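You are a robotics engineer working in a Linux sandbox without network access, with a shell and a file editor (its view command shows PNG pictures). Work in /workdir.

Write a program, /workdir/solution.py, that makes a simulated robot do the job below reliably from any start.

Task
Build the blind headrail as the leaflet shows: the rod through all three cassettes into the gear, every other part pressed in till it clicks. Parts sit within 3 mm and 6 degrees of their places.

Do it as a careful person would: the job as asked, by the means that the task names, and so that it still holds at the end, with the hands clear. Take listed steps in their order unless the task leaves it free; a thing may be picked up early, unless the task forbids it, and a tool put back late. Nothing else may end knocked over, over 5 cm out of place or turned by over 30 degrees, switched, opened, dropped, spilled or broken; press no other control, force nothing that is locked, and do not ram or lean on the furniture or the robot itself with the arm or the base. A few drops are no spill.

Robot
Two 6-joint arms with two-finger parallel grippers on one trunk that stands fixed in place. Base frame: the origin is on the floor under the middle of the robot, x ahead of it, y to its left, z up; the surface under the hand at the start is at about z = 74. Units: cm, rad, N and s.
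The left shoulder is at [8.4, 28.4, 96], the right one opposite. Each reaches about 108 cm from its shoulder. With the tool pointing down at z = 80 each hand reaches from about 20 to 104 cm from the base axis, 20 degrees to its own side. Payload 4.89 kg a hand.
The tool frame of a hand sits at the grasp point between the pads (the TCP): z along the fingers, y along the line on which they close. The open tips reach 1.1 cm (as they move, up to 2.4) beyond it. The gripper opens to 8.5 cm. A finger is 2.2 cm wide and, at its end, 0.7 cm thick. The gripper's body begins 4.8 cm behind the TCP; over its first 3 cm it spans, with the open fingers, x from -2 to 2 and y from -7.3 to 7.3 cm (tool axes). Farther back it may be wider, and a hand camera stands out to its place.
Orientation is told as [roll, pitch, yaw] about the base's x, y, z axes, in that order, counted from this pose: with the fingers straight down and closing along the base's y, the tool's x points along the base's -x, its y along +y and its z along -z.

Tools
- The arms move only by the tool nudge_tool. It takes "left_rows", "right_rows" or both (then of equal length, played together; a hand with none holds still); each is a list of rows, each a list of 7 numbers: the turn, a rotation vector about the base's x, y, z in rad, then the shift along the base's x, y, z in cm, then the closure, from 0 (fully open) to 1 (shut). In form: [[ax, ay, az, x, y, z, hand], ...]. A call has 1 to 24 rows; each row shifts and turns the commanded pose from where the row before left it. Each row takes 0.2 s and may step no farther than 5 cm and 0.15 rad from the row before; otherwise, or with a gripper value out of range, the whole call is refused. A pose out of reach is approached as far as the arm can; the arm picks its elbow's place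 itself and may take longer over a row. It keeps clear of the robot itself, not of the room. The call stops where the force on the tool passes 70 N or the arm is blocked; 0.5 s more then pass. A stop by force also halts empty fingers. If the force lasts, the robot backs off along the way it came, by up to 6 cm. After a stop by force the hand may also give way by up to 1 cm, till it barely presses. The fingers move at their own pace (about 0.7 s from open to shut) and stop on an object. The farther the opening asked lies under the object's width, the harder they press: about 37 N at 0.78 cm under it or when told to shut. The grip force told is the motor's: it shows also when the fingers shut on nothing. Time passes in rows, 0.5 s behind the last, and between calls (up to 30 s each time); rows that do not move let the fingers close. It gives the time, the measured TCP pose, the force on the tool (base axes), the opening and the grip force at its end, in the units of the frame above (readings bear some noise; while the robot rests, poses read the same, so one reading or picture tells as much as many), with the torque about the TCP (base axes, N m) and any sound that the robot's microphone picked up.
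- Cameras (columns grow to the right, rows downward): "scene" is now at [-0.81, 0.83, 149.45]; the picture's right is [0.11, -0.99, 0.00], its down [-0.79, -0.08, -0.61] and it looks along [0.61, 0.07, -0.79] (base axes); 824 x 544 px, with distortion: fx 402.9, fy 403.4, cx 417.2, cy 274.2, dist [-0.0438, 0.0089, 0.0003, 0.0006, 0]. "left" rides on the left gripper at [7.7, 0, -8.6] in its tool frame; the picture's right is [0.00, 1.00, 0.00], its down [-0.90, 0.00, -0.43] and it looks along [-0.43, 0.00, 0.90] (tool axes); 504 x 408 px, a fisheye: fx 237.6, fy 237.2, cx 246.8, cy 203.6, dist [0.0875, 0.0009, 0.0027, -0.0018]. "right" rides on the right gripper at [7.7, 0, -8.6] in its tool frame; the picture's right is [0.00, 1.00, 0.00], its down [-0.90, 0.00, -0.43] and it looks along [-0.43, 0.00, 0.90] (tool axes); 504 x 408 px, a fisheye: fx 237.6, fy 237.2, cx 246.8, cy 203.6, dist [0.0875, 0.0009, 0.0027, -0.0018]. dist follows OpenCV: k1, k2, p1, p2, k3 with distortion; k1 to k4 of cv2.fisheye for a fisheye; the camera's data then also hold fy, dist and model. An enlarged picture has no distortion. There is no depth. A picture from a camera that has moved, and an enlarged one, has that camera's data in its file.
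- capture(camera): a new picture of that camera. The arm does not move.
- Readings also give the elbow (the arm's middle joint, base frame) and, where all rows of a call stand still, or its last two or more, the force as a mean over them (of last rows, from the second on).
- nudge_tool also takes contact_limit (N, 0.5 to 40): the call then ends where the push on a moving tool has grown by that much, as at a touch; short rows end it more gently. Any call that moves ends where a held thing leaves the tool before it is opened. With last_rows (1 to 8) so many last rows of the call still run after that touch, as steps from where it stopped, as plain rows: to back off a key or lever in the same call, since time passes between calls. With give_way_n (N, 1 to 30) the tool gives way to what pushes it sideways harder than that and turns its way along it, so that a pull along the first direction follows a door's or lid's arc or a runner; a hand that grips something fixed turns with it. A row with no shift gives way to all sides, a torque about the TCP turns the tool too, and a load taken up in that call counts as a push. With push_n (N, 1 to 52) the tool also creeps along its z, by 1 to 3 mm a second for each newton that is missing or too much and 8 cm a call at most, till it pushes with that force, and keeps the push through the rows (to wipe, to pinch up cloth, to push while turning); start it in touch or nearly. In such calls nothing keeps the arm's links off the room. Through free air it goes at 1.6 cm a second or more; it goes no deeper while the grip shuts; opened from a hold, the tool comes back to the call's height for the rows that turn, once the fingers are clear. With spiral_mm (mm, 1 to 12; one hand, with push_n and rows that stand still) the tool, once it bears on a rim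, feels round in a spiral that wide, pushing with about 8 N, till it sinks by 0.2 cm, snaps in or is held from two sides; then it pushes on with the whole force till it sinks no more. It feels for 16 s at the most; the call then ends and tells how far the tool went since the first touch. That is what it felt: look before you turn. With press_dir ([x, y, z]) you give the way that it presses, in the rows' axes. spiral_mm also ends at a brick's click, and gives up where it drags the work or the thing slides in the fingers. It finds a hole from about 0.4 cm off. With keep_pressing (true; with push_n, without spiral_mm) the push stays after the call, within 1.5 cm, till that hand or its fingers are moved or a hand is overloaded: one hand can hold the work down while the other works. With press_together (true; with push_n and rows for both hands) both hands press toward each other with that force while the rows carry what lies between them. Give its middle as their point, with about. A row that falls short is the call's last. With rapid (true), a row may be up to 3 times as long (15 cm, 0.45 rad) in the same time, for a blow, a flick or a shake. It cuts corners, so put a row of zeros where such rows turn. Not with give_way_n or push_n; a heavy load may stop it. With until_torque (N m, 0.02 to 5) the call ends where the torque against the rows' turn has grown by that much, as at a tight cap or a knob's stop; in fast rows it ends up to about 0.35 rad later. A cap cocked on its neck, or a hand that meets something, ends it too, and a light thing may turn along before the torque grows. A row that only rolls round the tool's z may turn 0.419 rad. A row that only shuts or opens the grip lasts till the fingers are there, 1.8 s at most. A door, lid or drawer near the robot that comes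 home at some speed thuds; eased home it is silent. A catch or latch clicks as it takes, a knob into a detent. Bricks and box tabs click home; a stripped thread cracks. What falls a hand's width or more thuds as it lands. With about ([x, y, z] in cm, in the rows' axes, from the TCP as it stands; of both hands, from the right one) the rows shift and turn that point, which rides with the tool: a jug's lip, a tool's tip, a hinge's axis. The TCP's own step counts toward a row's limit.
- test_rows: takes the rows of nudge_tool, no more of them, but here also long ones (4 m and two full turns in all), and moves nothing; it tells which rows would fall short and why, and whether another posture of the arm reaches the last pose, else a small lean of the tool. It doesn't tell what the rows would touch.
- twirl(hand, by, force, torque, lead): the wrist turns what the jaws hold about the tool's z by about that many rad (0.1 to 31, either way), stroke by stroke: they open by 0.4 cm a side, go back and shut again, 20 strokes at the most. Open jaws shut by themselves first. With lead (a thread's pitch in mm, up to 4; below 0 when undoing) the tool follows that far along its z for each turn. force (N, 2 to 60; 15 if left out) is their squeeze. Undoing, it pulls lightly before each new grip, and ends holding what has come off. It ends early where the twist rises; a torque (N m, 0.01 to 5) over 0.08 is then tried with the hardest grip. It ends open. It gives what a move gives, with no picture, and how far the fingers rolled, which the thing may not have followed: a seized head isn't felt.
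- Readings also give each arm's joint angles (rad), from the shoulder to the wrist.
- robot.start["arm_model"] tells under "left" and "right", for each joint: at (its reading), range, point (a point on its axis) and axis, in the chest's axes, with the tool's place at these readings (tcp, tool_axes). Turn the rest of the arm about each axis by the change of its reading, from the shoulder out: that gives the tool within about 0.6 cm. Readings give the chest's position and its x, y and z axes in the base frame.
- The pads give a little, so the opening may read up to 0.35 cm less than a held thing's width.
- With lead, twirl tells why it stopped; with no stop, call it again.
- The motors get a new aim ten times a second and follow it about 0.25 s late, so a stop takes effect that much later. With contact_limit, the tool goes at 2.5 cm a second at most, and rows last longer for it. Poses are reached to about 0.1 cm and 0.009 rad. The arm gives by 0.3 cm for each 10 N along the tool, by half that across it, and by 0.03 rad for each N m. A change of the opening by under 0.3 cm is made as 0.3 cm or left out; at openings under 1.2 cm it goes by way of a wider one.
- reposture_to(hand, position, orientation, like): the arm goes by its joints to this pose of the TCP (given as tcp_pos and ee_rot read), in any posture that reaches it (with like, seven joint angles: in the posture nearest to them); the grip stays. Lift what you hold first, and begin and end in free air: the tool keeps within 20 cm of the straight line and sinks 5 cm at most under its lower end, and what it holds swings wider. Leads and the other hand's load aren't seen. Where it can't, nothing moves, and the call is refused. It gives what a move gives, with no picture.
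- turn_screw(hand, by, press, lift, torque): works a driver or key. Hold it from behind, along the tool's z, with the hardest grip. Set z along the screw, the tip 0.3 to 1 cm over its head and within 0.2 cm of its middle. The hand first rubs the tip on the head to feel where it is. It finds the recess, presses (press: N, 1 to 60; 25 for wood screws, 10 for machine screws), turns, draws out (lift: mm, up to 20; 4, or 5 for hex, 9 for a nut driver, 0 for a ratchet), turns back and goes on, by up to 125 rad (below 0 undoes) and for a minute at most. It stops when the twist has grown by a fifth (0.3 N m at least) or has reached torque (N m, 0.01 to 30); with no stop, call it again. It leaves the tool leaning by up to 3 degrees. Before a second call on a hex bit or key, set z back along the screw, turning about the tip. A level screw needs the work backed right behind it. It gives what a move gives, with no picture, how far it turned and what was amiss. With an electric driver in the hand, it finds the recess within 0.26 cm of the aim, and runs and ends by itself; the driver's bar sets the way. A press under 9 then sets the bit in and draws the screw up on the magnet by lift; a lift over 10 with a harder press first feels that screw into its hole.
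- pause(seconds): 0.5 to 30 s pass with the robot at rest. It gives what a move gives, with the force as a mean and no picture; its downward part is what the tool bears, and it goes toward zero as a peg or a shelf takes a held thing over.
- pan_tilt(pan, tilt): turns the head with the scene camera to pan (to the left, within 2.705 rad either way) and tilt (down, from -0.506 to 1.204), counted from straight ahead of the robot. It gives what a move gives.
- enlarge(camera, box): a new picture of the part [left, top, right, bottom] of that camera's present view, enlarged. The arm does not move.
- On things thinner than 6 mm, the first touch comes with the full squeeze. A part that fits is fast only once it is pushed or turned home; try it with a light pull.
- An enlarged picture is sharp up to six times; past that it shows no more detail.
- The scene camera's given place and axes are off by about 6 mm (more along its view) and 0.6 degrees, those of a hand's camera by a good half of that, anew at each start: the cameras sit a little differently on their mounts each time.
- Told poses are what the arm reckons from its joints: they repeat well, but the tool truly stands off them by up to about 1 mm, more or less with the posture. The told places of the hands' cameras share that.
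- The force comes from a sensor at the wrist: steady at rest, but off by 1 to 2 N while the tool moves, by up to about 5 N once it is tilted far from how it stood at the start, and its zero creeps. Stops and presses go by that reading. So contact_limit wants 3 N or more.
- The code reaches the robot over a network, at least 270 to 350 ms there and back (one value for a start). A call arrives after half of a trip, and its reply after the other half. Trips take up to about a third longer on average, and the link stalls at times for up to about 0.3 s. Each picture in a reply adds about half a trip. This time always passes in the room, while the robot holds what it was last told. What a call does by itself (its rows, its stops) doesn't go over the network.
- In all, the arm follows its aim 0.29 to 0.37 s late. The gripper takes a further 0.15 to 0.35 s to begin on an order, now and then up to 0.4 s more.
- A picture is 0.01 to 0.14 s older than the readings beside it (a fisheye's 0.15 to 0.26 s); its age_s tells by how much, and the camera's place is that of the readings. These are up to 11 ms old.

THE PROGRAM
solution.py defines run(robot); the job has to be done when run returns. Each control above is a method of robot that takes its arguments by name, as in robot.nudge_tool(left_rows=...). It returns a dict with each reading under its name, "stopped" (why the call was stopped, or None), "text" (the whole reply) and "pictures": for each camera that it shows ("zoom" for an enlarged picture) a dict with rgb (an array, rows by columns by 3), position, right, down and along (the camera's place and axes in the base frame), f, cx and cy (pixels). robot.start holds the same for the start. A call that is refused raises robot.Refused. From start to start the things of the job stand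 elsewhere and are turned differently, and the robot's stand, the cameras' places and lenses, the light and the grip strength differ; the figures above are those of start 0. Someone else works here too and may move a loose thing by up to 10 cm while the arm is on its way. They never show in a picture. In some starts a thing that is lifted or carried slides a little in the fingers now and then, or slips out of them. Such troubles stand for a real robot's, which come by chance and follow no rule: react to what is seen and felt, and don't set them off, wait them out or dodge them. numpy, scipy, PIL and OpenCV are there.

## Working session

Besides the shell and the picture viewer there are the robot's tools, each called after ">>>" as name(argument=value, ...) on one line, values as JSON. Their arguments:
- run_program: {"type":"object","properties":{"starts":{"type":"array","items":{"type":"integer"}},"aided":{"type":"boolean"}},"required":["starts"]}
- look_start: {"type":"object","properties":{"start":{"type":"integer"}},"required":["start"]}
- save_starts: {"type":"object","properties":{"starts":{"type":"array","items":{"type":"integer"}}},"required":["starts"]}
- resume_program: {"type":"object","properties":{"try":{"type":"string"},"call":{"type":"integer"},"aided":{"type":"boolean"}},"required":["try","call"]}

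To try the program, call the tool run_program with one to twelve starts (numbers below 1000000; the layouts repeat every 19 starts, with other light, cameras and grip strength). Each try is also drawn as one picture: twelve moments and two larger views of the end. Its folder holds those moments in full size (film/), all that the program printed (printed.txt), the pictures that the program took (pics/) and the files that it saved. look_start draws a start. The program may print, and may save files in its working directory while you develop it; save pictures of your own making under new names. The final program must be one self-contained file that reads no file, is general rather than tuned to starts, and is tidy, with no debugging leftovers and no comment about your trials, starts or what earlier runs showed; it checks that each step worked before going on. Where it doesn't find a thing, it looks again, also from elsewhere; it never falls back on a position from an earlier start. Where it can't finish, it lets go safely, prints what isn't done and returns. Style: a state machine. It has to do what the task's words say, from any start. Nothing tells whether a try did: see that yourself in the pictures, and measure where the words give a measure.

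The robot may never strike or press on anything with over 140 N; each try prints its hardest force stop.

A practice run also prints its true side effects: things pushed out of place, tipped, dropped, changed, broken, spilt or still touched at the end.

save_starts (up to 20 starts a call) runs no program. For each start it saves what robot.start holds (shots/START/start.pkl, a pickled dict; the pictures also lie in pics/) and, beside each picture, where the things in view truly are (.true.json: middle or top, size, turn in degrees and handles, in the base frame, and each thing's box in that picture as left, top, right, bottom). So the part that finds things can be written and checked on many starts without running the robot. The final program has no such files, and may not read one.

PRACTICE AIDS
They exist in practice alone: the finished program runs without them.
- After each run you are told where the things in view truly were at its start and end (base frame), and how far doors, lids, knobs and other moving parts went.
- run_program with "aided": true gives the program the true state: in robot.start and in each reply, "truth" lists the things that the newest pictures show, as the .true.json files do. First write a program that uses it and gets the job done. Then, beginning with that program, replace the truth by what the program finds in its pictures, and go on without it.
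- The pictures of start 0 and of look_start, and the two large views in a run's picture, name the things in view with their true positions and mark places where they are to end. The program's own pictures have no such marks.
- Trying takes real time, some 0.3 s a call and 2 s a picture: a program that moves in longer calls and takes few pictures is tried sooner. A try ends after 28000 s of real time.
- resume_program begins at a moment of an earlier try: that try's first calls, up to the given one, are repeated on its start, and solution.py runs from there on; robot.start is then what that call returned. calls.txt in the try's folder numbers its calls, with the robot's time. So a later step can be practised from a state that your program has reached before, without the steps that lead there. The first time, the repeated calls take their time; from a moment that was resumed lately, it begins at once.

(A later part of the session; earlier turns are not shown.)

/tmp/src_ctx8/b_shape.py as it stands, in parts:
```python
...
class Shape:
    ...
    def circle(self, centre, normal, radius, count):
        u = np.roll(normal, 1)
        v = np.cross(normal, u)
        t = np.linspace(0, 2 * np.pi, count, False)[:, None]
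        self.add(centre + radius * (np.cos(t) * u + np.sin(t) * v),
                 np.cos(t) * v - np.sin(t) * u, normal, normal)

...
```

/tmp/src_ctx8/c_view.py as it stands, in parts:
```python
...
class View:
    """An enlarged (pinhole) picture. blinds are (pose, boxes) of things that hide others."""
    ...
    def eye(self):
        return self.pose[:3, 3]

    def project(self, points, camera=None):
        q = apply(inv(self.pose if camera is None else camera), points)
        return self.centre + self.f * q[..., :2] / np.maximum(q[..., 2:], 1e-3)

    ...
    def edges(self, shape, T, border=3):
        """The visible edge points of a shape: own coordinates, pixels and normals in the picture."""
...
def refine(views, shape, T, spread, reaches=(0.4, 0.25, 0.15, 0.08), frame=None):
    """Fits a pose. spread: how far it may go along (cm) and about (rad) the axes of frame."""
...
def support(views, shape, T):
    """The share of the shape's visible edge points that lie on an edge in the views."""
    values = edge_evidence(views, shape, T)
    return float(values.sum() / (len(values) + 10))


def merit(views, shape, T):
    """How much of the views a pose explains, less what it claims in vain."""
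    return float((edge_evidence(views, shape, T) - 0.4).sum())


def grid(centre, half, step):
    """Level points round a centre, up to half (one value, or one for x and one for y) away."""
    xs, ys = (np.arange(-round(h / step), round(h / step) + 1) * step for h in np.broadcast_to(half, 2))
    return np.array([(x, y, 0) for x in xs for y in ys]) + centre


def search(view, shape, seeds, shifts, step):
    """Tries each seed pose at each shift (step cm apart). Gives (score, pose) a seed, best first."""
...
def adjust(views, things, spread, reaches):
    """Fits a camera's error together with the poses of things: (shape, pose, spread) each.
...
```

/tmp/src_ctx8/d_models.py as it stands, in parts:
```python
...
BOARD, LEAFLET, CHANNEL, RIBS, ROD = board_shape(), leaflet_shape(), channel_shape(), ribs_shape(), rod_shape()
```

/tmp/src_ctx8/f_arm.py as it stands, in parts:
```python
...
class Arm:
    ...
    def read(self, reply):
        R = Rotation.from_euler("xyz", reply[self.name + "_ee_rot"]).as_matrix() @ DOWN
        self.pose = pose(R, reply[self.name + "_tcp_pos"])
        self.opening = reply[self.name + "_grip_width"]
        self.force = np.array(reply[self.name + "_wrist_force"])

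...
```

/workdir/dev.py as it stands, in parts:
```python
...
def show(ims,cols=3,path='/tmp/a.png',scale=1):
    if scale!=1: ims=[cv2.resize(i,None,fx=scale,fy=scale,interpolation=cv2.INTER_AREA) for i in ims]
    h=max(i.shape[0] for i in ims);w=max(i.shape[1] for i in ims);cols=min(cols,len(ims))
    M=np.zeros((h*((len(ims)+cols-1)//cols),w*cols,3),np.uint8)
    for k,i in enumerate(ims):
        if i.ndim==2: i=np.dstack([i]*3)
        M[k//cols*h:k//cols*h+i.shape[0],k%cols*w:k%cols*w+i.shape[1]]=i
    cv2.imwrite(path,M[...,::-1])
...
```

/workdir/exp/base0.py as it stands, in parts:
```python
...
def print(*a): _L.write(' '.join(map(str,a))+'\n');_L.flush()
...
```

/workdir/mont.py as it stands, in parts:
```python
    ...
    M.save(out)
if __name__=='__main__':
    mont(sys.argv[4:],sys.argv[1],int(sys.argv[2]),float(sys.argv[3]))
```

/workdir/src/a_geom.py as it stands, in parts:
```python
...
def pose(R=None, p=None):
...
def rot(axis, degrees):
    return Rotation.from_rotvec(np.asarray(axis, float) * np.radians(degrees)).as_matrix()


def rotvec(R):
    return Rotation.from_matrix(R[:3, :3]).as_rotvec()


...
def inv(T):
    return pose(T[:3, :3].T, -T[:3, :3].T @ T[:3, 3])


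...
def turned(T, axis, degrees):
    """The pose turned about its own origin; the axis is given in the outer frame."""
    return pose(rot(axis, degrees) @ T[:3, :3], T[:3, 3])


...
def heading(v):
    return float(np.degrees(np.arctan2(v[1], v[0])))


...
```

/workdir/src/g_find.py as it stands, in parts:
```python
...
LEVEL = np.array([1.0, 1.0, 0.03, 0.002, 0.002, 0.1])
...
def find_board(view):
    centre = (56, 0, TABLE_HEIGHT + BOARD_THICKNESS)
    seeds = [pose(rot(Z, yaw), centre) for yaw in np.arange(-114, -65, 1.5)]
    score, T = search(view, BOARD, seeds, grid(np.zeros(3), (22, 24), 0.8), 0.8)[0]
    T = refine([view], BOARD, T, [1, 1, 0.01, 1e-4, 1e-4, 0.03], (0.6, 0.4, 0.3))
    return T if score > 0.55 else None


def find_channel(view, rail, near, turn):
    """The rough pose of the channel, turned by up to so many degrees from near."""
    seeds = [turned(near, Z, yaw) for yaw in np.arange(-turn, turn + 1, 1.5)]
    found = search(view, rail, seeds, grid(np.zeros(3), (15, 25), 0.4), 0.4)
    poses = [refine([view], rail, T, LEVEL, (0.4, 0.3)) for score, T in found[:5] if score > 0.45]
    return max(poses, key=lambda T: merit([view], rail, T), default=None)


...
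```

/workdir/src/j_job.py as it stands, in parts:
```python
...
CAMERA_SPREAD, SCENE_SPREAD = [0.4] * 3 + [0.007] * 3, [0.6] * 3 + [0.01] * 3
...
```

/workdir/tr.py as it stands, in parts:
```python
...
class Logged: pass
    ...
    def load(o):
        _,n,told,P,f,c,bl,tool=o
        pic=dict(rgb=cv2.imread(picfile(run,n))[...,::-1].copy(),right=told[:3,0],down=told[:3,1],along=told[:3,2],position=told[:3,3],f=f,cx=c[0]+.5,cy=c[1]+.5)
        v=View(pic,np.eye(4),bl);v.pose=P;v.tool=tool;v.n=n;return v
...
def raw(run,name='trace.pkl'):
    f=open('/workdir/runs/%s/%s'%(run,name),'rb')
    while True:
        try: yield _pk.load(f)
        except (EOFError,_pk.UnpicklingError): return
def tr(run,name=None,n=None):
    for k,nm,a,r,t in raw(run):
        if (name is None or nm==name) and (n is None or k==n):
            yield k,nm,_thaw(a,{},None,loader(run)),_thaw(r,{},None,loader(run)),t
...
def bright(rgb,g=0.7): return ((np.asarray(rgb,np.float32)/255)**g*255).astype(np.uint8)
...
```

```bash
cd /workdir && sed -n 1,175p src/g_find.py
```

```text
# ----------------------------------------------------------------------------------------------
# Finding things in pictures.
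# ----------------------------------------------------------------------------------------------

LEVEL = np.array([1.0, 1.0, 0.03, 0.002, 0.002, 0.1])
LOOSE = np.array([1.0, 1.0, 0.6, 0.15, 0.15, 0.2])
ON_BOARD = np.array([0.5, 0.5, 0.08, 0.002, 0.002, 0.03])
IN_HAND = np.array([0.4, 0.1, 0.4, 0.005, 0.12, 0.005])
UNMOVED = np.array([0.04, 0.04, 0.04, 0.005, 0.008, 0.005])
UNTURNED = np.array([0.2, 0.1, 0.2, 0.005, 0.008, 0.005])


@dataclass(eq=False)
class Part:
    """A loose part. score: how well it was seen; sure: a hand's camera has told how it lies."""
    kind: Kind
    pose: np.ndarray
    score: float
    sure: bool = False

    @property
    def place(self):
        return self.pose[:3, 3]

    @property
    def up(self):
        """Its own axis that points upward."""
        return nearest_axis(self.pose[2, :3])


def outline(view, T, box, grow=0):
    """A mask of where a box shows in the view."""
    mask = np.zeros(view.rgb.shape[:2], np.uint8)
    hull = cv2.convexHull(np.clip(view.project(apply(T, corners(box))), -1e4, 1e4).astype(np.int32))
    cv2.fillConvexPoly(mask, hull, 1)
    if grow:
        cv2.polylines(mask, [hull], True, 1, int(2 * grow))
    return mask > 0


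def find_board(view):
    centre = (56, 0, TABLE_HEIGHT + BOARD_THICKNESS)
    seeds = [pose(rot(Z, yaw), centre) for yaw in np.arange(-114, -65, 1.5)]
    score, T = search(view, BOARD, seeds, grid(np.zeros(3), (22, 24), 0.8), 0.8)[0]
    T = refine([view], BOARD, T, [1, 1, 0.01, 1e-4, 1e-4, 0.03], (0.6, 0.4, 0.3))
    return T if score > 0.55 else None


def find_channel(view, rail, near, turn):
    """The rough pose of the channel, turned by up to so many degrees from near."""
    seeds = [turned(near, Z, yaw) for yaw in np.arange(-turn, turn + 1, 1.5)]
    found = search(view, rail, seeds, grid(np.zeros(3), (15, 25), 0.4), 0.4)
    poses = [refine([view], rail, T, LEVEL, (0.4, 0.3)) for score, T in found[:5] if score > 0.45]
    return max(poses, key=lambda T: merit([view], rail, T), default=None)


def find_leaflet(view, board):
    behind = board @ pose(rot(Z, 90), (0, 28, -BOARD_THICKNESS))
    seeds = [turned(behind, Z, yaw) for yaw in np.arange(-40, 41, 2)]
    T = search(view, LEAFLET, seeds, grid(np.zeros(3), (16, 30), 0.7), 0.7)[0][1]
    return refine([view], LEAFLET, T, [1, 1, 0.2, 0.005, 0.1, 0.05], (1.0, 0.6, 0.4))


def shows_dots(view, T):
    """Whether both dark dots show on a clip at this pose, or else its top is turned away."""
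    if angle(view.eye - T[:3, 3], T[:3, 2]) > 72:
        return True
    ring = np.array([rot(Z, a) @ (0.5 * X) for a in range(0, 360, 45)])
    spots = np.array([np.vstack([np.zeros(3), ring]) + (0, y, 0.83) for y in (-0.8, 0.8)])
    brightness = sample(view.smooth, view.project(apply(T, spots))).mean(2)
    return (brightness[:, 0] < 0.92 * np.percentile(brightness[:, 1:], 20, axis=1)).all()


def looks_like(view, kind, T):
    """Whether the view has the kind's colours where a part at this pose would be."""
    inside = outline(view, T, (-0.8 * kind.half, 0.8 * kind.half))
    if inside.sum() < 20:
        return False
    if kind.colour in ("blue", "red"):
        return (view.colours[kind.colour][inside] > 0.2).mean() > 0.45
    if max((view.colours[c][inside] > 0.45).mean() for c in ("blue", "red")) > 0.3:
        return False
    if kind.colour == "grey":
        return shows_dots(view, T)
    around = outline(view, T, kind.box, 1.5 * view.scale(T[:3, 3])) & ~outline(view, T, kind.box)
    brightness = view.smooth.mean(2)
    return np.percentile(brightness[inside], 35) < 0.8 * np.percentile(brightness[around], 60)


def rim_gap(board, place):
    """How far a place is outside the board (inside: below 0), and the way outward."""
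    local = apply(inv(board), place)[:2]
    axis = (np.abs(local) - BOARD_HALF).argmax()
    return abs(local[axis]) - BOARD_HALF[axis], board[:3, axis] * np.sign(local[axis])


def ground(board, place):
    return board[2, 3] - BOARD_THICKNESS * (rim_gap(board, place)[0] > 0)


def resting_poses(kind, ups, place, board):
    """The ways in which a part may lie at a place: flat, or leaning over the board's rim."""
    gap, outward = rim_gap(board, place)
    slopes, level = [np.eye(3)], ground(board, place)
    if abs(gap) < 3.5:
        slopes += [rot(np.cross(Z, outward), lean) for lean in (12, 23)]
        level = board[2, 3] - BOARD_THICKNESS / 2
    poses = []
    for up in ups:
        R = standing_on(up)
        full = 180 if kind is PLUG or (kind.two_way and abs(up @ Z) > 0.9) else 360
        poses += [pose(slope @ rot(Z, yaw) @ R, [*place[:2], level + kind.drop(R)])
                  for slope in slopes for yaw in range(0, full, 12)]
    return poses


def tumbled_poses(kind, place, board):
    """The ways in which a part may lean on something or lie on it."""
    poses = []
    for k, rise in enumerate(np.linspace(-1, 1, 190)):
        up = rot(Z, 137.508 * k) @ (np.sqrt(1 - rise ** 2), 0, rise)
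        R = rot(unit(np.cross(up, Z) + 1e-6 * X), angle(up, Z))
        if up[1] >= 0 or not kind.two_way:
            poses += [pose(rot(Z, yaw) @ R, [*place[:2], ground(board, place) + kind.drop(R) + height])
                      for yaw in range(0, 360, 15) for height in (0.2, 1.7, 3.2, 4.5)]
    return poses


def at_depth(first, second, shape, T):
    """The pose moved along the first view's line of sight to where the second view shows it."""
    sight = unit(T[:3, 3] - first.eye)
    return search(second, shape, [T], np.outer(np.arange(-2.4, 2.5, 0.15), sight), 0.2)[0][1]


def distinct(poses, count, degrees):
    """The first so many poses that differ in their turn or height."""
    kept = []
    for T in poses:
        if all(turn_between(T, other) > degrees or abs(T - other)[2, 3] > 2.5 for other in kept):
            kept.append(T)
            if len(kept) == count:
                break
    return kept


def find_near(view, kind, seeds, spread, reach=2.25, count=6, possible=lambda T: True):
    """The poses of a part that best fit the view within reach of the seeds, the best first."""
    found = search(view, kind.shape, seeds, grid(np.zeros(3), reach, 0.25), 0.25)
    likely = (T for score, T in found[:7 * count] if score > 0.42 and possible(T))
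    poses = [refine([view], kind.shape, T, spread, (0.35, 0.25, 0.15, 0.1)) for T in distinct(likely, count, 11)]
    poses = [T for T in poses if looks_like(view, kind, T)]
    if kind in (GEAR, CASSETTE):
        poses += [T @ pose(rot(X, 180)) for T in poses]
    return sorted(poses, key=lambda T: -merit([view], kind.shape, T))


def fit_part(views, kind, poses, place, reach, board, possible):
    """The poses of a part that best fit all views. poses are those that fitted before the last view."""
    poses = poses + [at_depth(views[-2], views[-1], kind.shape, T) for T in poses[:4]]
    for tumbled in (False, True):
        seeds = tumbled_poses(kind, place, board) if tumbled else resting_poses(kind, kind.ups, place, board)
        new = find_near(views[-1], kind, seeds, LOOSE, reach, 160 if tumbled else 6, possible)[:6 if tumbled else 4]
        new += [at_depth(views[-1], view, kind.shape, T) for T in new for view in views[-2:-1] if tumbled]
        poses = [refine(views, kind.shape, T, LOOSE, (0.3, 0.2, 0.12, 0.08)) for T in poses + new]
        poses = sorted(filter(possible, poses), key=lambda T: -merit(views, kind.shape, T))[:8]
        if poses and support(views, kind.shape, poses[0]) > 0.7:
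            break
    return poses


def find_again(view, shape, T, reach, turn, spread):
    """The pose of a thing that should lie within reach (cm) and turn (degrees) of T."""
    seeds = [turned(T, Z, yaw) for yaw in np.linspace(-turn, turn, 7)]
    best = search(view, shape, seeds, grid(np.zeros(3), reach, reach / 10), reach / 10)[0][1]
    return max((refine([view], shape, start, spread) for start in (T, best)),
```

```bash
cd /workdir && ls shots | head -50 | tr '\n' ' '; cat > /tmp/t43.py <<'EOF'
exec(open('/workdir/tr.py').read())
np.set_printoptions(precision=3,suppress=True,linewidth=160)
run='029_start206'
import itertools
for k,nm,a,r,t in itertools.islice(raw(run),6): print(k,nm)
print(sorted(os.listdir('runs/'+run+'/pics'))[:10])
EOF
python3 /tmp/t43.py; cat exp/full.py | head -120; grep -n "class Head" -A60 src/f_arm.py
```

```text
0 1 10 11 12 13 14 15 16 17 18 2 3 4 5 6 7 8 9 31 adjust
63 adjust
95 adjust
127 adjust
159 adjust
191 adjust
['000_left.json', '000_left.png', '000_right.json', '000_right.png', '000_scene.json', '000_scene.png', '007_scene.json', '007_scene.png', '008_zoom.json', '008_zoom.png']
# dev harness: traces, checkpoints
_SHARED={'GEAR':GEAR,'CASSETTE':CASSETTE,'PLUG':PLUG,'CLIP':CLIP,'ROD':ROD,'CHANNEL':CHANNEL,'BOARD':BOARD,'LEAFLET':LEAFLET,**{k.name:k.shape for k in KINDS}}
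_CLS={c.__name__:c for c in (Job,Arm,Head,Bench,Part,Grasp,Shape,Linkage)}
class _Tag(np.ndarray): pass
def _freeze(o,memo):
    if isinstance(o,_Tag) and o.dtype==np.uint8 and o.ndim==3 and hasattr(o,'n'): return ('@rgb',o.n)
    for k,v in _SHARED.items():
        if o is v: return ('@shared',k)
    if isinstance(o,Logged): return ('@robot',)
    if isinstance(o,View): return ('@view',getattr(o,'n',None),o.told,o.pose,o.f,o.centre,[(T,[np.array(b) for b in bx]) for T,bx in o.blinds],getattr(o,'tool',None))
    if type(o).__name__ in _CLS:
        if id(o) in memo: return ('@ref',id(o))
        memo.add(id(o));return ('@obj',type(o).__name__,id(o),{k:_freeze(v,memo) for k,v in o.__dict__.items()})
    if isinstance(o,(list,tuple)): return ('@seq',isinstance(o,list),[_freeze(v,memo) for v in o])
    if isinstance(o,dict): return {k:(np.zeros(np.shape(v)[:2]+(0,)) if k=='rgb' else _freeze(v,memo)) for k,v in o.items()}
    if isinstance(o,enum.Enum): return o.name
    return o
def _thaw(o,memo,robot,load=None):
    t=lambda v:_thaw(v,memo,robot,load)
    if isinstance(o,dict): return {k:t(v) for k,v in o.items()}
    if isinstance(o,tuple):
        if o[0]=='@shared': return _SHARED[o[1]]
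        if o[0]=='@robot': return robot
        if o[0]=='@ref': return memo[o[1]]
        if o[0]=='@view': return load(o)
        if o[0]=='@rgb': return load((0,o[1],np.eye(4),np.eye(4),1,(0,0),[],None)).rgb
        if o[0]=='@seq': return (list if o[1] else tuple)(t(v) for v in o[2])
        x=memo[o[2]]=object.__new__(_CLS[o[1]]);x.__dict__.update(t(o[3]));return x
    return o
def _pp(T):
    return 'None' if T is None else '%s x%s z%s'%(np.round(T[:3,3],2),np.round(T[:3,0],2),np.round(T[:3,2],2))
PATCH=None
def _load(run,o):
    import glob,os
    _,n,told,P,f,c,bl,tool=o;d='/workdir/runs/'+run
    ns=[int(l.split(']')[0][4:]) for l in open(d+'/out.txt') if l.startswith('   [') and '] enlarge' in l]
    fs=sorted(glob.glob(d+'/pics/*zoom.png'),key=lambda f:int(os.path.basename(f).split('_')[0]))
    v=View(dict(rgb=cv2.imread(dict(zip(ns[::-1],fs[::-1]))[n])[...,::-1].copy(),right=told[:3,0],down=told[:3,1],along=told[:3,2],position=told[:3,3],f=f,cx=c[0]+.5,cy=c[1]+.5),np.eye(4),bl);v.pose=P;v.n=n;v.rgb.n=n;return v
def run(robot,resume=None):
    resume=RESUME
    ck=None
    if resume:
        f=open('/workdir/runs/%s/ck.pkl'%resume[0],'rb')
        while ck is None or ck[0]!=resume[1]: ck=_pk.load(f)
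    R=Logged(robot,resume[1] if resume else 0)
    trace=open('trace.pkl','wb');cks=open('ck.pkl','wb');G=globals()
    init=View.__init__
    def vinit(s,picture,*a,**k): init(s,picture,*a,**k);s.n=picture.get('n');s.rgb=s.rgb.view(_Tag);s.rgb.n=s.n
    View.__init__=vinit
    def near(T,name):
        c=[t for t in R.truth if name in t['name']]
        if not c or T is None: return ''
        t=min(c,key=lambda t:np.linalg.norm(T[:3,3]-t['centre']));return 'TRUE d=%s yaw %s tilt %s'%(np.round(T[:3,3]-t['centre'],2),t['yaw'],t['tilt'])
    def nm(shape): return next((k.name for k in KINDS if k.shape is shape),'rod' if shape is ROD else 'channel')
    depth=[0]
    def wrap(name,say):
        f=G[name]
        def g(*a,**k):
            fa=_freeze(a if name!='find_near' else a[:2]+(a[2][:1],)+a[3:6],set()) if not depth[0] else None
            depth[0]+=1;t0=_time.process_time()
            try: r=f(*a,**k)
            finally: depth[0]-=1
            if not depth[0]:
                _pk.dump((R.n,name,fa,_freeze(r,set()),R.truth),trace);trace.flush()
                log('  >',name,'%.1fs'%(_time.process_time()-t0),say(r,*a))
            return r
        G[name]=g
    wrap('find_held',lambda r,v,s,T:'%s sup %.2f moved %s %.1fdeg %s'%(nm(s),support([v],s,r),np.round(v.tool[:3,:3].T@(r-T)[:3,3],2),turn_between(r,T),near(r,nm(s))))
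    wrap('find_again',lambda r,v,s,T,*a:'%s sup %.2f moved %s %.1fdeg %s'%(nm(s),support([v],s,r),np.round((r-T)[:3,3],2),turn_between(r,T),near(r,nm(s))))
    wrap('find_rail',lambda r,v,s,T:'None' if r is None else 'yaw %.2f sup %.2f marks %.2f moved %s %.2fdeg %s'%(heading(r[:3,0]),support([v],s,r),support([v],s.crosswise(),r),np.round((r-T)[:3,3],2),heading(r[:3,0])-heading(T[:3,0]),near(shifted(r,1.7*Z),'channel')))
    wrap('find_near',lambda r,v,k,*a:'%s %d %s'%(k.name,len(a[0]),[round(support([v],k.shape,T),2) for T in r[:4]]))
    wrap('way_up',lambda r,V,k,T:'%s sure %.0f sup %.2f %s %s'%(k.name,r[1],support(V,k.shape,r[0]),_pp(r[0]),near(r[0],k.name)))
    wrap('find_parts',lambda r,*a:[(p.kind.name,round(p.score,2),near(p.pose,p.kind.name)[5:28]) for p in r[:10]])
    wrap('place_rod',lambda r,V,*a:'None' if r is None else '%s sup %.2f %s'%(_pp(r),support(V,ROD,r),near(r,'rod')))
    wrap('changes',lambda r,*a:[list(np.round(p[:2],1)) for p in r[:6]].__repr__().replace('np.float64',''))
    wrap('find_rod',lambda r,*a:near(r,'rod'))
    wrap('find_held_rod',lambda r,o,s,T:'None' if r is None else 'sup %.2f %.2f moved %s %s %s'%(support([o],ROD,r),support([s],ROD,r),np.round((r-T)[:3,3],2),np.round(np.degrees(rotvec(r@inv(T))),2),near(r,'rod')))
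    wrap('slide_rod',lambda r,V,T,*a:'%s %s'%(np.round((r-T)[:3,3],2),near(r,'rod')))
    wrap('floor_darkness',lambda r,*a:r)
    wrap('adjust',lambda r,V,th,*a:'yaw %.2f cor %s %s sup %s %s'%(heading(r[1][-1][:3,0]),r[0][:3,3],np.degrees(rotvec(r[0])),[round(support([v],th[-1][0],r[1][-1]),2) for v in V],near(shifted(r[1][-1],1.7*Z),'channel')))
    t00=_time.time()
    def state_wrap(st):
        f=getattr(Job,st.name.lower())
        def g(job):
            _pk.dump((R.n,st.name,_freeze(job,set())),cks);cks.flush()
            log('==',st.name,'call',R.n,'t',R.time,'real %d'%(_time.time()-t00),name_of(job.steps[0][0]) if job.steps else '',_pp(job.part.pose) if job.part else '')
            if STOP and STOP(job,st): return State.DONE
            r=f(job)
            return r
        setattr(Job,st.name.lower(),g)
    ms=Job.measure_seating
    def ms2(job):
        r=ms(job);c=[t for t in R.truth if 'channel' in t['name']];p=[t for t in R.truth if job.part.kind.name in t['name']]
        tr=''
        if c and p:
            C=pose(rot(Z,c[0]['yaw']),np.subtract(c[0]['centre'],(0,0,1.7)));q=[apply(inv(C@job.seat()[0]),t['centre']) for t in p];k=int(np.argmin(np.linalg.norm(q,axis=1)));tr='%s tilt %s'%(np.round(q[k],2),p[k]['tilt'])
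        log('  > seating',np.round(r[:3,3],2),np.round(np.degrees(rotvec(r)),1),'clicked',job.arm.clicked,'TRUE',tr);return r
    Job.measure_seating=ms2
    for st in State:
        if st is not State.DONE: state_wrap(st)
    if PATCH: PATCH(R)
    if ck:
        job=_thaw(ck[2],{},R,lambda o:_load(resume[0],o));job.run(State[ck[1]])
    else: Job(R).run()
    log('END real %d'%(_time.time()-t00),'t',R.time,'calls',R.n)
21:class Head:
22-    """The scene camera."""
23-
24-    def __init__(self, robot):
25-        self.robot, self.lens, self.correction = robot, None, np.eye(4)
26-
27-    def turn_to(self, pan, tilt):
28-        self.robot.pan_tilt(pan=pan, tilt=tilt)
29-        self.lens = self.robot.capture(camera="scene")["pictures"]["scene"]
30-
31-    def look(self, points):
32-        picture = enlarge(self.robot, "scene", self.lens, camera_pose(self.lens), points)
33-        return View(picture, self.correction)
34-
35-    def overview(self):
36-        rows, columns = np.shape(self.lens["rgb"])[:2]
37-        reply = self.robot.enlarge(camera="scene", box=[40, 0, columns - 40, rows - 44])
38-        return View(reply["pictures"]["zoom"], self.correction)
39-
40-    def tiles(self, board):
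41-        """Close views that together cover the board and the table round it."""
42-        return [self.look(apply(board, corners(((x0, y0, -0.9), (x1, y1, 3.1)))))
43-                for y0, y1 in ((-21, 9), (3, 38)) for x0, x1 in ((15, 58), (-21, 21), (-58, -15))]
44-
45-
46-class Arm:
47-    """One arm with its hand and camera. aim is the pose that it was last told to take."""
48-
49-    def __init__(self, robot, name):
50-        self.robot, self.name = robot, name
51-        start = robot.start
52-        self.linkage = Linkage(start["arm_model"][name], np.array(start["chest position"]))
53-        self.read(start)
54-        self.aim = self.pose
55-        self.asked_opening = self.opening
56-        self.lens = start["pictures"][name]
57-        self.mount = inv(self.pose) @ camera_pose(self.lens)
58-        self.correction = np.eye(4)
59-        self.home = pose(DOWN, (42, np.copysign(47, self.linkage.base[1]), 104))
60-        self.load = np.zeros((0, 4))
61-        self.clicked = False
62-
63-    def read(self, reply):
64-        R = Rotation.from_euler("xyz", reply[self.name + "_ee_rot"]).as_matrix() @ DOWN
65-        self.pose = pose(R, reply[self.name + "_tcp_pos"])
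66-        self.opening = reply[self.name + "_grip_width"]
67-        self.force = np.array(reply[self.name + "_wrist_force"])
68-
69-    def rows(self, poses):
70-        closure = float(np.clip(1 - self.asked_opening / FULL_OPENING, 0, 1))
71-        return [[*map(float, rotvec(B @ inv(A))), *map(float, B[:3, 3] - A[:3, 3]), closure]
72-                for A, B in zip([self.aim] + poses, poses)]
73-
74-    def follow(self, poses, **options):
75-        """Goes through the poses, one a row. Returns why it stopped early, or None."""
76-        for first in range(0, len(poses), 24):
77-            start, chunk = self.aim, poses[first:first + 24]
78-            reply = self.robot.nudge_tool(**{self.name + "_rows": self.rows(chunk)}, **options)
79-            self.read(reply)
80-            heard = reply["text"].lower().partition("heard")[2]
81-            self.clicked |= "snap" in heard or "click" in heard
```

```bash
cd /workdir && cat > /tmp/t43.py <<'EOF'
exec(open('/workdir/tr.py').read())
import json
np.set_printoptions(precision=3,suppress=True,linewidth=160)
def ov(run):
    f='/workdir/runs/%s/pics/008_zoom'%run
    j=json.load(open(f+'.json'));
    pic=dict(j);pic['rgb']=cv2.imread(f+'.png')[...,::-1].copy()
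    return View(pic,np.eye(4))
if __name__=='__main__':
  for s in range(200,207):
    run='029_start%d'%s
    v=ov(run)
    t=next(raw(run))[4];c=[x for x in t if 'channel' in x['name']][0]
    board=find_board(v)
    seeds = [turned(board, Z, yaw) for yaw in np.arange(-30, 31, 1.5)]
    found = search(v, CHANNEL, seeds, grid(np.zeros(3), (15, 25), 0.4), 0.4)
    print(run,c['centre'],c['yaw'],'board',board[:3,3],round(heading(board[:3,0]),1))
    for sc,T in found[:8]:
        T2=refine([v],CHANNEL,T,LEVEL,(0.4,0.3))
        print('   %.2f'%sc,T[:2,3],round(heading(T[:3,0]),1),'->',T2[:2,3],round(heading(T2[:3,0]),1),'merit %.0f sup %.2f'%(merit([v],CHANNEL,T2),support([v],CHANNEL,T2)))
    if s==206:
        im=bright(v.rgb).copy();T=find_channel(v,CHANNEL,board,30)
        uv=v.project(T[:3,3]).astype(int)
        for u in v.edges(CHANNEL,T)[1]: cv2.circle(im,tuple(int(c) for c in u),0,(0,255,0),-1)
        a=bright(v.rgb)[uv[1]-60:uv[1]+60,uv[0]-130:uv[0]+130];b=im[uv[1]-60:uv[1]+60,uv[0]-130:uv[0]+130]
        show([cv2.resize(x,None,fx=4,fy=4,interpolation=cv2.INTER_CUBIC) for x in (a,b)],1)
EOF
python3 /tmp/t43.py
```

```text
029_start200 [61.3, 3.0, 76.6] -90.0 board [59.934 -3.228 74.9  ] -88.6
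   0.87 [61.534  2.772] -90.1 -> [61.766  2.816] -89.1 merit 367 sup 0.97
   0.87 [61.134  2.772] -88.6 -> [61.184  2.755] -86.7 merit 322 sup 0.90
   0.85 [61.134  2.772] -91.6 -> [61.157  2.795] -91.7 merit 316 sup 0.89
   0.85 [61.134  2.772] -87.1 -> [61.191  2.755] -86.7 merit 321 sup 0.89
   0.78 [61.134  3.172] -85.6 -> [61.202  2.771] -86.6 merit 322 sup 0.90
   0.77 [61.134  2.772] -93.1 -> [61.148  2.825] -91.8 merit 315 sup 0.89
   0.77 [60.334  2.772] -94.6 -> [60.356  2.924] -95.1 merit 228 sup 0.75
   0.76 [60.334  3.172] -84.1 -> [60.57   2.976] -84.4 merit 213 sup 0.73
029_start201 [51.3, 13.0, 76.6] -90.0 board [51.18   7.434 74.903] -90.0
   0.91 [51.98  13.434] -90.0 -> [51.88  13.385] -90.0 merit 130 sup 0.60
   0.88 [52.38  13.434] -91.5 -> [52.293 13.452] -91.7 merit 323 sup 0.90
   0.87 [52.38  13.434] -88.5 -> [52.374 13.44 ] -88.0 merit 326 sup 0.90
   0.79 [52.38  13.434] -93.0 -> [52.301 13.449] -92.0 merit 314 sup 0.88
   0.78 [52.38  13.434] -87.0 -> [52.361 13.437] -87.8 merit 318 sup 0.89
   0.74 [51.18  13.834] -94.5 -> [51.058 13.465] -94.8 merit 194 sup 0.69
   0.72 [51.18  13.834] -96.0 -> [51.058 13.679] -95.5 merit 193 sup 0.69
   0.70 [51.18  13.434] -84.0 -> [51.118 13.534] -83.8 merit 180 sup 0.67
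029_start202 [66.3, 13.0, 76.6] -90.0 board [63.83   6.274 74.901] -89.7
   0.81 [64.23  13.074] -95.7 -> [64.31  12.629] -96.4 merit 234 sup 0.75
   0.80 [64.23  13.074] -94.2 -> [63.897 12.683] -93.8 merit 212 sup 0.72
   0.79 [64.23  13.074] -97.2 -> [64.302 12.666] -96.6 merit 230 sup 0.75
   0.78 [65.43  12.674] -89.7 -> [65.973 12.736] -89.7 merit 298 sup 0.86
   0.78 [65.43  12.674] -91.2 -> [65.941 12.706] -89.9 merit 300 sup 0.86
   0.78 [65.43  12.674] -88.2 -> [65.462 12.647] -87.2 merit 265 sup 0.81
   0.77 [63.83  12.674] -92.7 -> [63.747 12.734] -93.9 merit 202 sup 0.71
   0.75 [65.43  12.674] -86.7 -> [65.441 12.654] -87.1 merit 267 sup 0.81
029_start203 [46.3, 3.0, 76.6] -90.0 board [43.896 -3.671 74.899] -90.4
   0.86 [45.096  2.729] -90.4 -> [44.863  2.763] -90.4 merit 339 sup 0.90
   0.85 [45.096  2.729] -91.9 -> [45.128  2.75 ] -92.0 merit 281 sup 0.81
   0.82 [45.096  2.729] -88.9 -> [45.135  2.722] -88.8 merit 255 sup 0.78
   0.75 [45.096  2.729] -93.4 -> [45.089  2.724] -92.5 merit 295 sup 0.83
   0.72 [44.696  2.729] -94.9 -> [44.742  2.791] -94.6 merit 169 sup 0.65
   0.69 [45.096  2.729] -87.4 -> [45.124  2.714] -88.7 merit 252 sup 0.77
   0.68 [44.296  2.729] -85.9 -> [44.218  2.678] -85.5 merit 147 sup 0.61
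   0.68 [43.496  2.329] -84.4 -> [43.458  2.551] -84.3 merit 187 sup 0.67
029_start204 [61.3, 3.0, 76.6] -90.0 board [59.974 -3.23  74.901] -90.2
   0.88 [61.574  3.17 ] -90.2 -> [61.538  3.037] -87.9 merit 312 sup 0.88
   0.87 [61.574  3.17 ] -91.7 -> [61.56   2.999] -92.9 merit 324 sup 0.90
   0.87 [61.574  3.17 ] -88.7 -> [61.582  3.058] -87.7 merit 312 sup 0.88
   0.84 [61.574  3.17 ] -93.2 -> [61.555  2.949] -93.0 merit 322 sup 0.90
   0.83 [61.574  3.17 ] -87.2 -> [61.561  3.034] -87.6 merit 307 sup 0.87
   0.78 [61.174  3.17 ] -94.7 -> [61.212  3.015] -94.1 merit 261 sup 0.80
   0.76 [60.374  3.17 ] -85.7 -> [60.147  2.988] -86.1 merit 192 sup 0.69
   0.75 [60.774  3.17 ] -84.2 -> [60.806  2.881] -84.2 merit 225 sup 0.74
029_start205 [51.3, 13.0, 76.6] -90.0 board [50.174  6.733 74.9  ] -90.1
   0.88 [52.174 12.333] -90.1 -> [51.99  12.241] -90.1 merit 338 sup 0.92
   0.86 [52.174 12.333] -91.6 -> [52.182 12.196] -91.5 merit 297 sup 0.85
   0.83 [52.174 12.333] -88.6 -> [52.165 12.232] -88.8 merit 298 sup 0.86
   0.72 [52.174 12.333] -93.1 -> [52.193 12.164] -91.7 merit 307 sup 0.87
   0.70 [52.174 12.333] -87.1 -> [52.231 12.235] -88.4 merit 314 sup 0.88
   0.64 [50.974 11.933] -85.6 -> [50.91  12.141] -85.4 merit 140 sup 0.61
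   0.64 [50.574 12.733] -82.6 -> [50.602 12.565] -82.5 merit 163 sup 0.65
   0.64 [50.974 11.933] -84.1 -> [50.977 12.123] -84.5 merit 145 sup 0.62
029_start206 [56.3, 3.0, 76.6] -90.0 board [56.16  -4.088 74.9  ] -88.6
   0.89 [57.36   2.712] -88.6 -> [57.409  2.631] -86.5 merit 342 sup 0.93
   0.89 [57.36   2.712] -90.1 -> [57.331  2.759] -91.3 merit 323 sup 0.90
   0.88 [57.36   2.312] -87.1 -> [57.381  2.626] -86.3 merit 339 sup 0.92
   0.85 [57.36   2.712] -91.6 -> [57.346  2.776] -91.4 merit 322 sup 0.89
   0.83 [57.36   2.712] -85.6 -> [57.373  2.673] -86.3 merit 333 sup 0.91
   0.78 [56.16   3.112] -94.6 -> [56.211  2.803] -94.8 merit 222 sup 0.74
   0.78 [56.96   2.712] -93.1 -> [56.957  2.748] -92.5 merit 260 sup 0.80
   0.77 [56.56   2.712] -82.6 -> [56.532  2.65 ] -82.4 merit 226 sup 0.75
```

```bash
cd /workdir && cat > /tmp/t44.py <<'EOF'
exec(open('/workdir/tr.py').read())
import sys,time,itertools
from multiprocessing import Pool
np.set_printoptions(precision=2,suppress=True,linewidth=160)
SP=[2, 2, 0.05, 0.001, 0.001, 0.03]
R0=[(0.25, 3.0), (0.15, 0.9), (0.1, 0), (0.06, 0)]
def old(V,T): return adjust(V,[(CHANNEL,T,SP)],CAMERA_SPREAD,R0)
def pre(V,T):
    seeds=[turned(T,Z,yaw) for yaw in np.arange(-8,8.1,1)]
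    found=[search(v,CHANNEL,seeds,grid(np.zeros(3),3.5,0.25),0.25)[0][1] for v in V]
    yaw=np.median([heading((inv(T)@F)[:3,0]) for F in found])
    return old(V,turned(T,Z,yaw))
def job(a):
    run,h=a;cv2.setNumThreads(1)
    k,nm,a,r,t=list(itertools.islice(tr(run,'adjust'),h+1))[h];V=a[0]
    c=[x for x in t if 'channel' in x['name']][0]
    out=[]
    rng=np.random.default_rng(h)
    for f in (old,pre):
        row=[]
        for dy in (-6,-4.5,-3,-1.5,-.7,0,.7,1.5,3,4.5,6):
            T=pose(rot(Z,c['yaw']+dy),np.array(c['centre'])+(*rng.uniform(-1.5,1.5,2),-1.7))
            for v in V: v.pose=v.told.copy()
            t0=time.process_time();C,(P,)=f(V,T);dt=time.process_time()-t0
            row.append('%5.2f/%.2f'%(heading(P[:3,0])-c['yaw'],min(support([v],CHANNEL,P) for v in V)))
        out.append('%s %d %s %.1fs '%(run[-3:],h,f.__name__,dt)+' '.join(row))
    return '\n'.join(out)
with Pool(4) as p:
    for s in p.imap(job,[('029_start%d'%s,h) for s in range(200,207) for h in (0,1) if (s,h)!=(206,1)]): print(s)
EOF
nproc; python3 /tmp/t44.py
```

```text
2
200 0 old 1.4s -0.07/0.38 -0.27/0.45 -0.08/0.55 -0.04/0.90 -0.04/0.90 -0.04/0.90 -0.04/0.90 -0.04/0.90 -0.04/0.90  0.39/0.48  0.05/0.43
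200 0 pre 1.3s -0.04/0.90 -0.04/0.90 -0.04/0.90 -0.04/0.90 -0.04/0.90 -0.04/0.90 -0.04/0.90 -0.04/0.90 -0.04/0.90 -0.04/0.90 -0.04/0.90
200 1 old 1.8s  1.34/0.32 -0.15/0.43  0.07/0.91  0.09/0.91  0.09/0.91  0.09/0.91  0.09/0.91  0.09/0.91  0.06/0.52  0.32/0.40 -0.05/0.41
200 1 pre 1.5s  0.09/0.91  0.09/0.91  0.09/0.91  0.09/0.91  0.09/0.91  0.09/0.91  0.09/0.91  0.09/0.91  0.09/0.91  0.09/0.91  0.09/0.91
201 0 old 1.8s -0.49/0.48 -0.02/0.44  0.08/0.61  0.06/0.90  0.06/0.90  0.06/0.90  0.06/0.90  0.06/0.90  0.08/0.89 -0.07/0.42 -0.44/0.36
201 0 pre 2.0s  0.06/0.90  0.06/0.90  0.06/0.90  0.06/0.90  0.06/0.90  0.06/0.90  0.06/0.90  0.06/0.90  0.06/0.90  0.06/0.90  0.06/0.90
201 1 old 1.6s  0.31/0.40 -0.00/0.45 -0.02/0.59 -0.06/0.90 -0.06/0.90 -0.06/0.90 -0.06/0.90 -0.06/0.90  0.05/0.49 -0.00/0.43 -0.02/0.41
201 1 pre 1.1s -0.06/0.90 -0.06/0.90 -0.06/0.90 -0.06/0.90 -0.06/0.90 -0.06/0.90 -0.06/0.90 -0.06/0.90 -0.06/0.90 -0.06/0.90 -0.06/0.90
202 0 old 1.8s -0.37/0.40 -0.33/0.48 -0.34/0.54 -0.03/0.91 -0.03/0.91 -0.03/0.91 -0.03/0.91 -0.03/0.91  0.02/0.57 -0.11/0.42 -0.12/0.39
202 0 pre 1.6s -0.03/0.91 -0.03/0.91 -0.03/0.91 -0.03/0.91 -0.03/0.91 -0.03/0.91 -0.03/0.91 -0.03/0.91 -0.03/0.91 -0.03/0.91 -0.03/0.91
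202 1 old 2.6s -0.00/0.40 -0.18/0.48 -0.02/0.92 -0.02/0.92 -0.02/0.92 -0.02/0.92 -0.02/0.92 -0.02/0.92  0.19/0.48  0.18/0.42  0.32/0.40
202 1 pre 1.3s -0.02/0.92 -0.02/0.92 -0.02/0.92 -0.02/0.92 -0.02/0.92 -0.02/0.92 -0.02/0.92 -0.02/0.92 -0.02/0.92 -0.02/0.92 -0.02/0.92
203 0 old 1.6s -0.38/0.38 -0.42/0.47 -0.36/0.58 -0.07/0.91 -0.07/0.91 -0.07/0.91 -0.07/0.91 -0.07/0.91 -0.07/0.91  0.13/0.44 -0.05/0.42
203 0 pre 1.8s -0.07/0.91 -0.07/0.91 -0.07/0.91 -0.07/0.91 -0.07/0.91 -0.07/0.91 -0.07/0.91 -0.07/0.91 -0.07/0.91 -0.07/0.91 -0.07/0.91
203 1 old 1.8s  0.21/0.36  0.05/0.38 -0.12/0.90 -0.12/0.90 -0.12/0.90  0.07/0.66 -0.12/0.90 -0.12/0.90 -0.10/0.90 -0.02/0.49  0.15/0.39
203 1 pre 2.7s -0.12/0.90 -0.12/0.90 -0.12/0.90 -0.12/0.90 -0.12/0.90 -0.12/0.90 -0.12/0.90 -0.12/0.90 -0.12/0.90  0.07/0.66 -0.12/0.90
204 0 old 1.9s -0.60/0.39 -0.22/0.43  0.27/0.93  0.26/0.93  0.26/0.93  0.26/0.93  0.26/0.93  0.26/0.93  0.26/0.93  0.40/0.39  0.14/0.41
204 0 pre 2.3s  0.26/0.93  0.26/0.93  0.26/0.93  0.26/0.93  0.26/0.93  0.26/0.93  0.26/0.93  0.26/0.93  0.26/0.93  0.26/0.93  0.26/0.93
204 1 old 1.1s -0.19/0.35  0.08/0.39 -0.14/0.50  0.21/0.87  0.21/0.87  0.21/0.87  0.21/0.87  0.21/0.87  0.21/0.87  0.38/0.54  0.27/0.39
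204 1 pre 2.0s  0.21/0.87  0.21/0.87  0.21/0.87  0.21/0.87  0.21/0.87  0.21/0.87  0.21/0.87  0.21/0.87  0.21/0.87  0.21/0.87  0.21/0.87
205 0 old 1.1s -0.86/0.38 -0.18/0.42  0.22/0.53  0.05/0.91  0.05/0.91  0.05/0.91  0.05/0.91  0.05/0.91  0.04/0.54 -0.16/0.51 -0.03/0.34
205 0 pre 2.5s  0.05/0.91  0.05/0.91  0.05/0.91  0.05/0.91  0.05/0.91  0.05/0.91  0.05/0.91  0.05/0.91  0.05/0.91  0.05/0.91  0.05/0.91
205 1 old 1.3s  1.02/0.29  0.31/0.40 -0.03/0.92 -0.03/0.92 -0.03/0.92 -0.03/0.92 -0.03/0.92 -0.03/0.92  0.34/0.53  0.13/0.39  0.15/0.38
205 1 pre 1.0s -0.03/0.92 -0.03/0.92 -0.03/0.92 -0.03/0.92 -0.03/0.92 -0.03/0.92 -0.03/0.92 -0.03/0.92 -0.03/0.92 -0.03/0.92 -0.03/0.92
206 0 old 0.9s -0.18/0.41 -0.54/0.45 -0.13/0.54 -0.12/0.90 -0.12/0.90 -0.12/0.90 -0.12/0.90 -0.12/0.90 -0.12/0.90 -0.22/0.43 -0.43/0.38
206 0 pre 1.0s -0.12/0.90 -0.12/0.90 -0.12/0.90 -0.12/0.90 -0.12/0.90 -0.12/0.90 -0.12/0.90 -0.12/0.90 -0.12/0.90 -0.12/0.90 -0.12/0.90
```

```bash
cd /workdir && cat > /tmp/t45.py <<'EOF'
exec(open('/workdir/tr.py').read())
import sys,time,itertools
from multiprocessing import Pool
np.set_printoptions(precision=2,suppress=True,linewidth=160)
def job(run):
    cv2.setNumThreads(1)
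    k,nm,a,r,t=list(itertools.islice(tr(run,'adjust'),3))[2];V=a[0]
    b=[x for x in t if 'board' in x['name']][0]
    out=[run+' '+str(b['centre'])+' %s'%b['yaw']]
    rng=np.random.default_rng(0)
    (B,B0,sb),ch=a[1]
    for dy in (None,-3,-2,-1,0,1,2,3):
        T=B0 if dy is None else pose(rot(Z,b['yaw']+dy),(*(np.array(b['centre'][:2])+rng.uniform(-1.5,1.5,2)),B0[2,3]))
        for v in V: v.pose=v.told.copy()
        C,(P,Q)=adjust(V,[(B,T,sb),ch],a[2],a[3])
        out.append('  %s cor %s %s board %s %.2f sup %.2f %.2f'%(dy,C[:3,3],np.degrees(rotvec(C)),P[:2,3]-b['centre'][:2],heading(P[:3,0])-b['yaw'],support(V,BOARD,P),support(V,CHANNEL,Q)))
    return '\n'.join(out)
with Pool(2) as p:
    for s in p.imap(job,['029_start%d'%s for s in range(200,206)]): print(s)
EOF
python3 /tmp/t45.py
```

```text
multiprocessing.pool.RemoteTraceback: 
"""
Traceback (most recent call last):
  File "/tmp/t45.py", line 8, in job
    b=[x for x in t if 'board' in x['name']][0]
      ~~~~~~~~~~~~~~~~~~~~~~~~~~~~~~~~~~~~~~^^^
IndexError: list index out of range
"""

The above exception was the direct cause of the following exception:

Traceback (most recent call last):
  File "/tmp/t45.py", line 19, in <module>
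    for s in p.imap(job,['029_start%d'%s for s in range(200,206)]): print(s)
             ~~~~~~^^^^^^^^^^^^^^^^^^^^^^^^^^^^^^^^^^^^^^^^^^^^^^^
IndexError: list index out of range
```

```bash
cd /workdir && sed -i "s/b=\[x for x in t if 'board'/b=[x for x in next(raw(run))[4] if 'board'/" /tmp/t45.py && python3 /tmp/t45.py
```

```text
029_start200 [60.3, -3.0, 75.0] -90.0
  None cor [ 0.33 -0.1   0.41] [-0.05 -0.35  0.66] board [-0.04  0.04] 0.02 sup 0.96 0.99
  -3 cor [ 0.78 -0.39  0.38] [-0.23 -0.62  0.66] board [-0.1   0.14] -0.05 sup 0.95 0.99
  -2 cor [ 0.32 -0.1   0.41] [-0.05 -0.35  0.66] board [-0.05  0.04] 0.01 sup 0.96 0.99
  -1 cor [ 0.32 -0.1   0.41] [-0.05 -0.35  0.66] board [-0.04  0.04] 0.01 sup 0.96 0.99
  0 cor [ 0.32 -0.1   0.41] [-0.05 -0.35  0.66] board [-0.04  0.04] 0.02 sup 0.96 0.99
  1 cor [ 0.33 -0.1   0.41] [-0.05 -0.35  0.66] board [-0.04  0.04] 0.02 sup 0.96 0.99
  2 cor [ 0.33 -0.1   0.41] [-0.05 -0.35  0.66] board [-0.04  0.04] 0.02 sup 0.96 0.99
  3 cor [ 0.33 -0.1   0.41] [-0.05 -0.35  0.66] board [-0.04  0.04] 0.02 sup 0.96 0.99
029_start201 [50.3, 7.0, 75.0] -90.0
  None cor [ 0.1   0.41 -0.34] [-0.2   0.24 -0.02] board [-0.   -0.04] 0.01 sup 0.94 0.99
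  -3 cor [ 0.1   0.41 -0.34] [-0.2   0.24 -0.01] board [-0.   -0.04] 0.00 sup 0.94 0.99
  -2 cor [ 0.1   0.41 -0.34] [-0.2   0.24 -0.01] board [-0.   -0.04] 0.00 sup 0.94 0.99
  -1 cor [ 0.1   0.41 -0.34] [-0.2   0.24 -0.01] board [-0.   -0.03] 0.01 sup 0.94 0.99
  0 cor [ 0.1   0.41 -0.34] [-0.2   0.24 -0.02] board [-0.   -0.04] 0.01 sup 0.94 0.99
  1 cor [ 0.1   0.41 -0.34] [-0.2   0.24 -0.02] board [-0.   -0.03] 0.01 sup 0.94 0.99
  2 cor [ 0.1   0.41 -0.34] [-0.2   0.24 -0.02] board [-0.   -0.04] 0.01 sup 0.94 0.99
  3 cor [ 0.1   0.41 -0.34] [-0.2   0.24 -0.02] board [-0.   -0.04] 0.01 sup 0.94 0.99
029_start202 [65.3, 7.0, 75.0] -90.0
  None cor [-0.11 -0.11 -0.13] [ 0.26 -0.09  0.28] board [-0.07 -0.03] -0.04 sup 0.92 0.97
  -3 cor [ 1.33 -1.28  0.07] [-0.42 -0.93  0.26] board [-0.32  0.24] -0.21 sup 0.72 0.97
  -2 cor [-0.11 -0.11 -0.13] [ 0.26 -0.09  0.29] board [-0.07 -0.03] -0.05 sup 0.92 0.97
  -1 cor [-0.11 -0.11 -0.13] [ 0.26 -0.09  0.29] board [-0.07 -0.03] -0.05 sup 0.92 0.97
  0 cor [-0.11 -0.11 -0.13] [ 0.26 -0.09  0.28] board [-0.07 -0.03] -0.05 sup 0.92 0.97
  1 cor [-0.11 -0.11 -0.13] [ 0.26 -0.09  0.28] board [-0.07 -0.03] -0.04 sup 0.92 0.97
  2 cor [-0.1  -0.11 -0.13] [ 0.26 -0.09  0.28] board [-0.07 -0.03] -0.04 sup 0.92 0.97
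  3 cor [-0.1  -0.12 -0.13] [ 0.26 -0.09  0.28] board [-0.07 -0.03] -0.04 sup 0.92 0.97
029_start203 [45.3, -3.0, 75.0] -90.0
  None cor [-0.21 -0.24 -0.38] [ 0.47 -0.08 -0.24] board [-0.04 -0.02] -0.09 sup 0.95 0.99
  -3 cor [-0.21 -0.24 -0.37] [ 0.47 -0.08 -0.24] board [-0.03 -0.02] -0.10 sup 0.95 0.99
  -2 cor [-0.21 -0.24 -0.38] [ 0.47 -0.08 -0.24] board [-0.04 -0.02] -0.10 sup 0.95 0.99
  -1 cor [-0.21 -0.24 -0.37] [ 0.47 -0.08 -0.24] board [-0.03 -0.02] -0.09 sup 0.95 0.99
  0 cor [-0.21 -0.24 -0.37] [ 0.47 -0.08 -0.24] board [-0.03 -0.02] -0.09 sup 0.95 0.99
  1 cor [-0.2  -0.24 -0.37] [ 0.47 -0.08 -0.24] board [-0.03 -0.02] -0.09 sup 0.95 0.99
  2 cor [-0.2  -0.24 -0.37] [ 0.47 -0.08 -0.24] board [-0.03 -0.02] -0.09 sup 0.95 0.99
  3 cor [-3.43 -1.26  0.29] [-0.35  1.99 -0.51] board [-0.55 -0.66] 0.25 sup 0.68 0.96
029_start204 [60.3, -3.0, 75.0] -90.0
  None cor [ 0.35  0.13 -0.89] [-0.08 -0.22 -0.34] board [-0.04  0.11] 0.21 sup 0.92 0.99
  -3 cor [ 0.35  0.14 -0.89] [-0.08 -0.23 -0.34] board [-0.04  0.11] 0.21 sup 0.92 0.99
  -2 cor [ 0.35  0.13 -0.89] [-0.08 -0.23 -0.34] board [-0.04  0.11] 0.21 sup 0.92 0.99
  -1 cor [ 0.35  0.13 -0.89] [-0.08 -0.22 -0.34] board [-0.04  0.11] 0.21 sup 0.92 0.99
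  0 cor [ 0.35  0.13 -0.89] [-0.08 -0.23 -0.34] board [-0.04  0.11] 0.21 sup 0.92 0.99
  1 cor [ 0.35  0.13 -0.89] [-0.08 -0.23 -0.34] board [-0.04  0.11] 0.22 sup 0.92 0.99
  2 cor [ 0.36  0.13 -0.89] [-0.08 -0.23 -0.34] board [-0.04  0.11] 0.22 sup 0.92 0.99
  3 cor [-2.69 -0.95 -1.03] [-0.74  1.57 -0.33] board [-0.22 -0.59] 0.47 sup 0.69 0.98
029_start205 [50.3, 7.0, 75.0] -90.0
  None cor [-0.36  0.36 -1.73] [-0.2  -0.16 -0.1 ] board [-0.04 -0.02] 0.00 sup 0.94 0.99
  -3 cor [-0.36  0.35 -1.73] [-0.2  -0.16 -0.09] board [-0.04 -0.02] 0.00 sup 0.94 0.99
  -2 cor [-0.36  0.36 -1.73] [-0.2  -0.16 -0.09] board [-0.04 -0.02] 0.00 sup 0.94 0.99
  -1 cor [-0.36  0.35 -1.73] [-0.2  -0.16 -0.09] board [-0.04 -0.02] 0.00 sup 0.94 0.99
  0 cor [-0.36  0.35 -1.73] [-0.2  -0.17 -0.1 ] board [-0.04 -0.02] 0.00 sup 0.94 0.99
  1 cor [-0.36  0.35 -1.73] [-0.2  -0.17 -0.1 ] board [-0.04 -0.02] 0.01 sup 0.94 0.99
  2 cor [-0.36  0.35 -1.72] [-0.2  -0.17 -0.1 ] board [-0.04 -0.02] 0.01 sup 0.94 0.99
  3 cor [-0.36  0.35 -1.73] [-0.2  -0.16 -0.1 ] board [-0.04 -0.02] 0.01 sup 0.94 0.99
```

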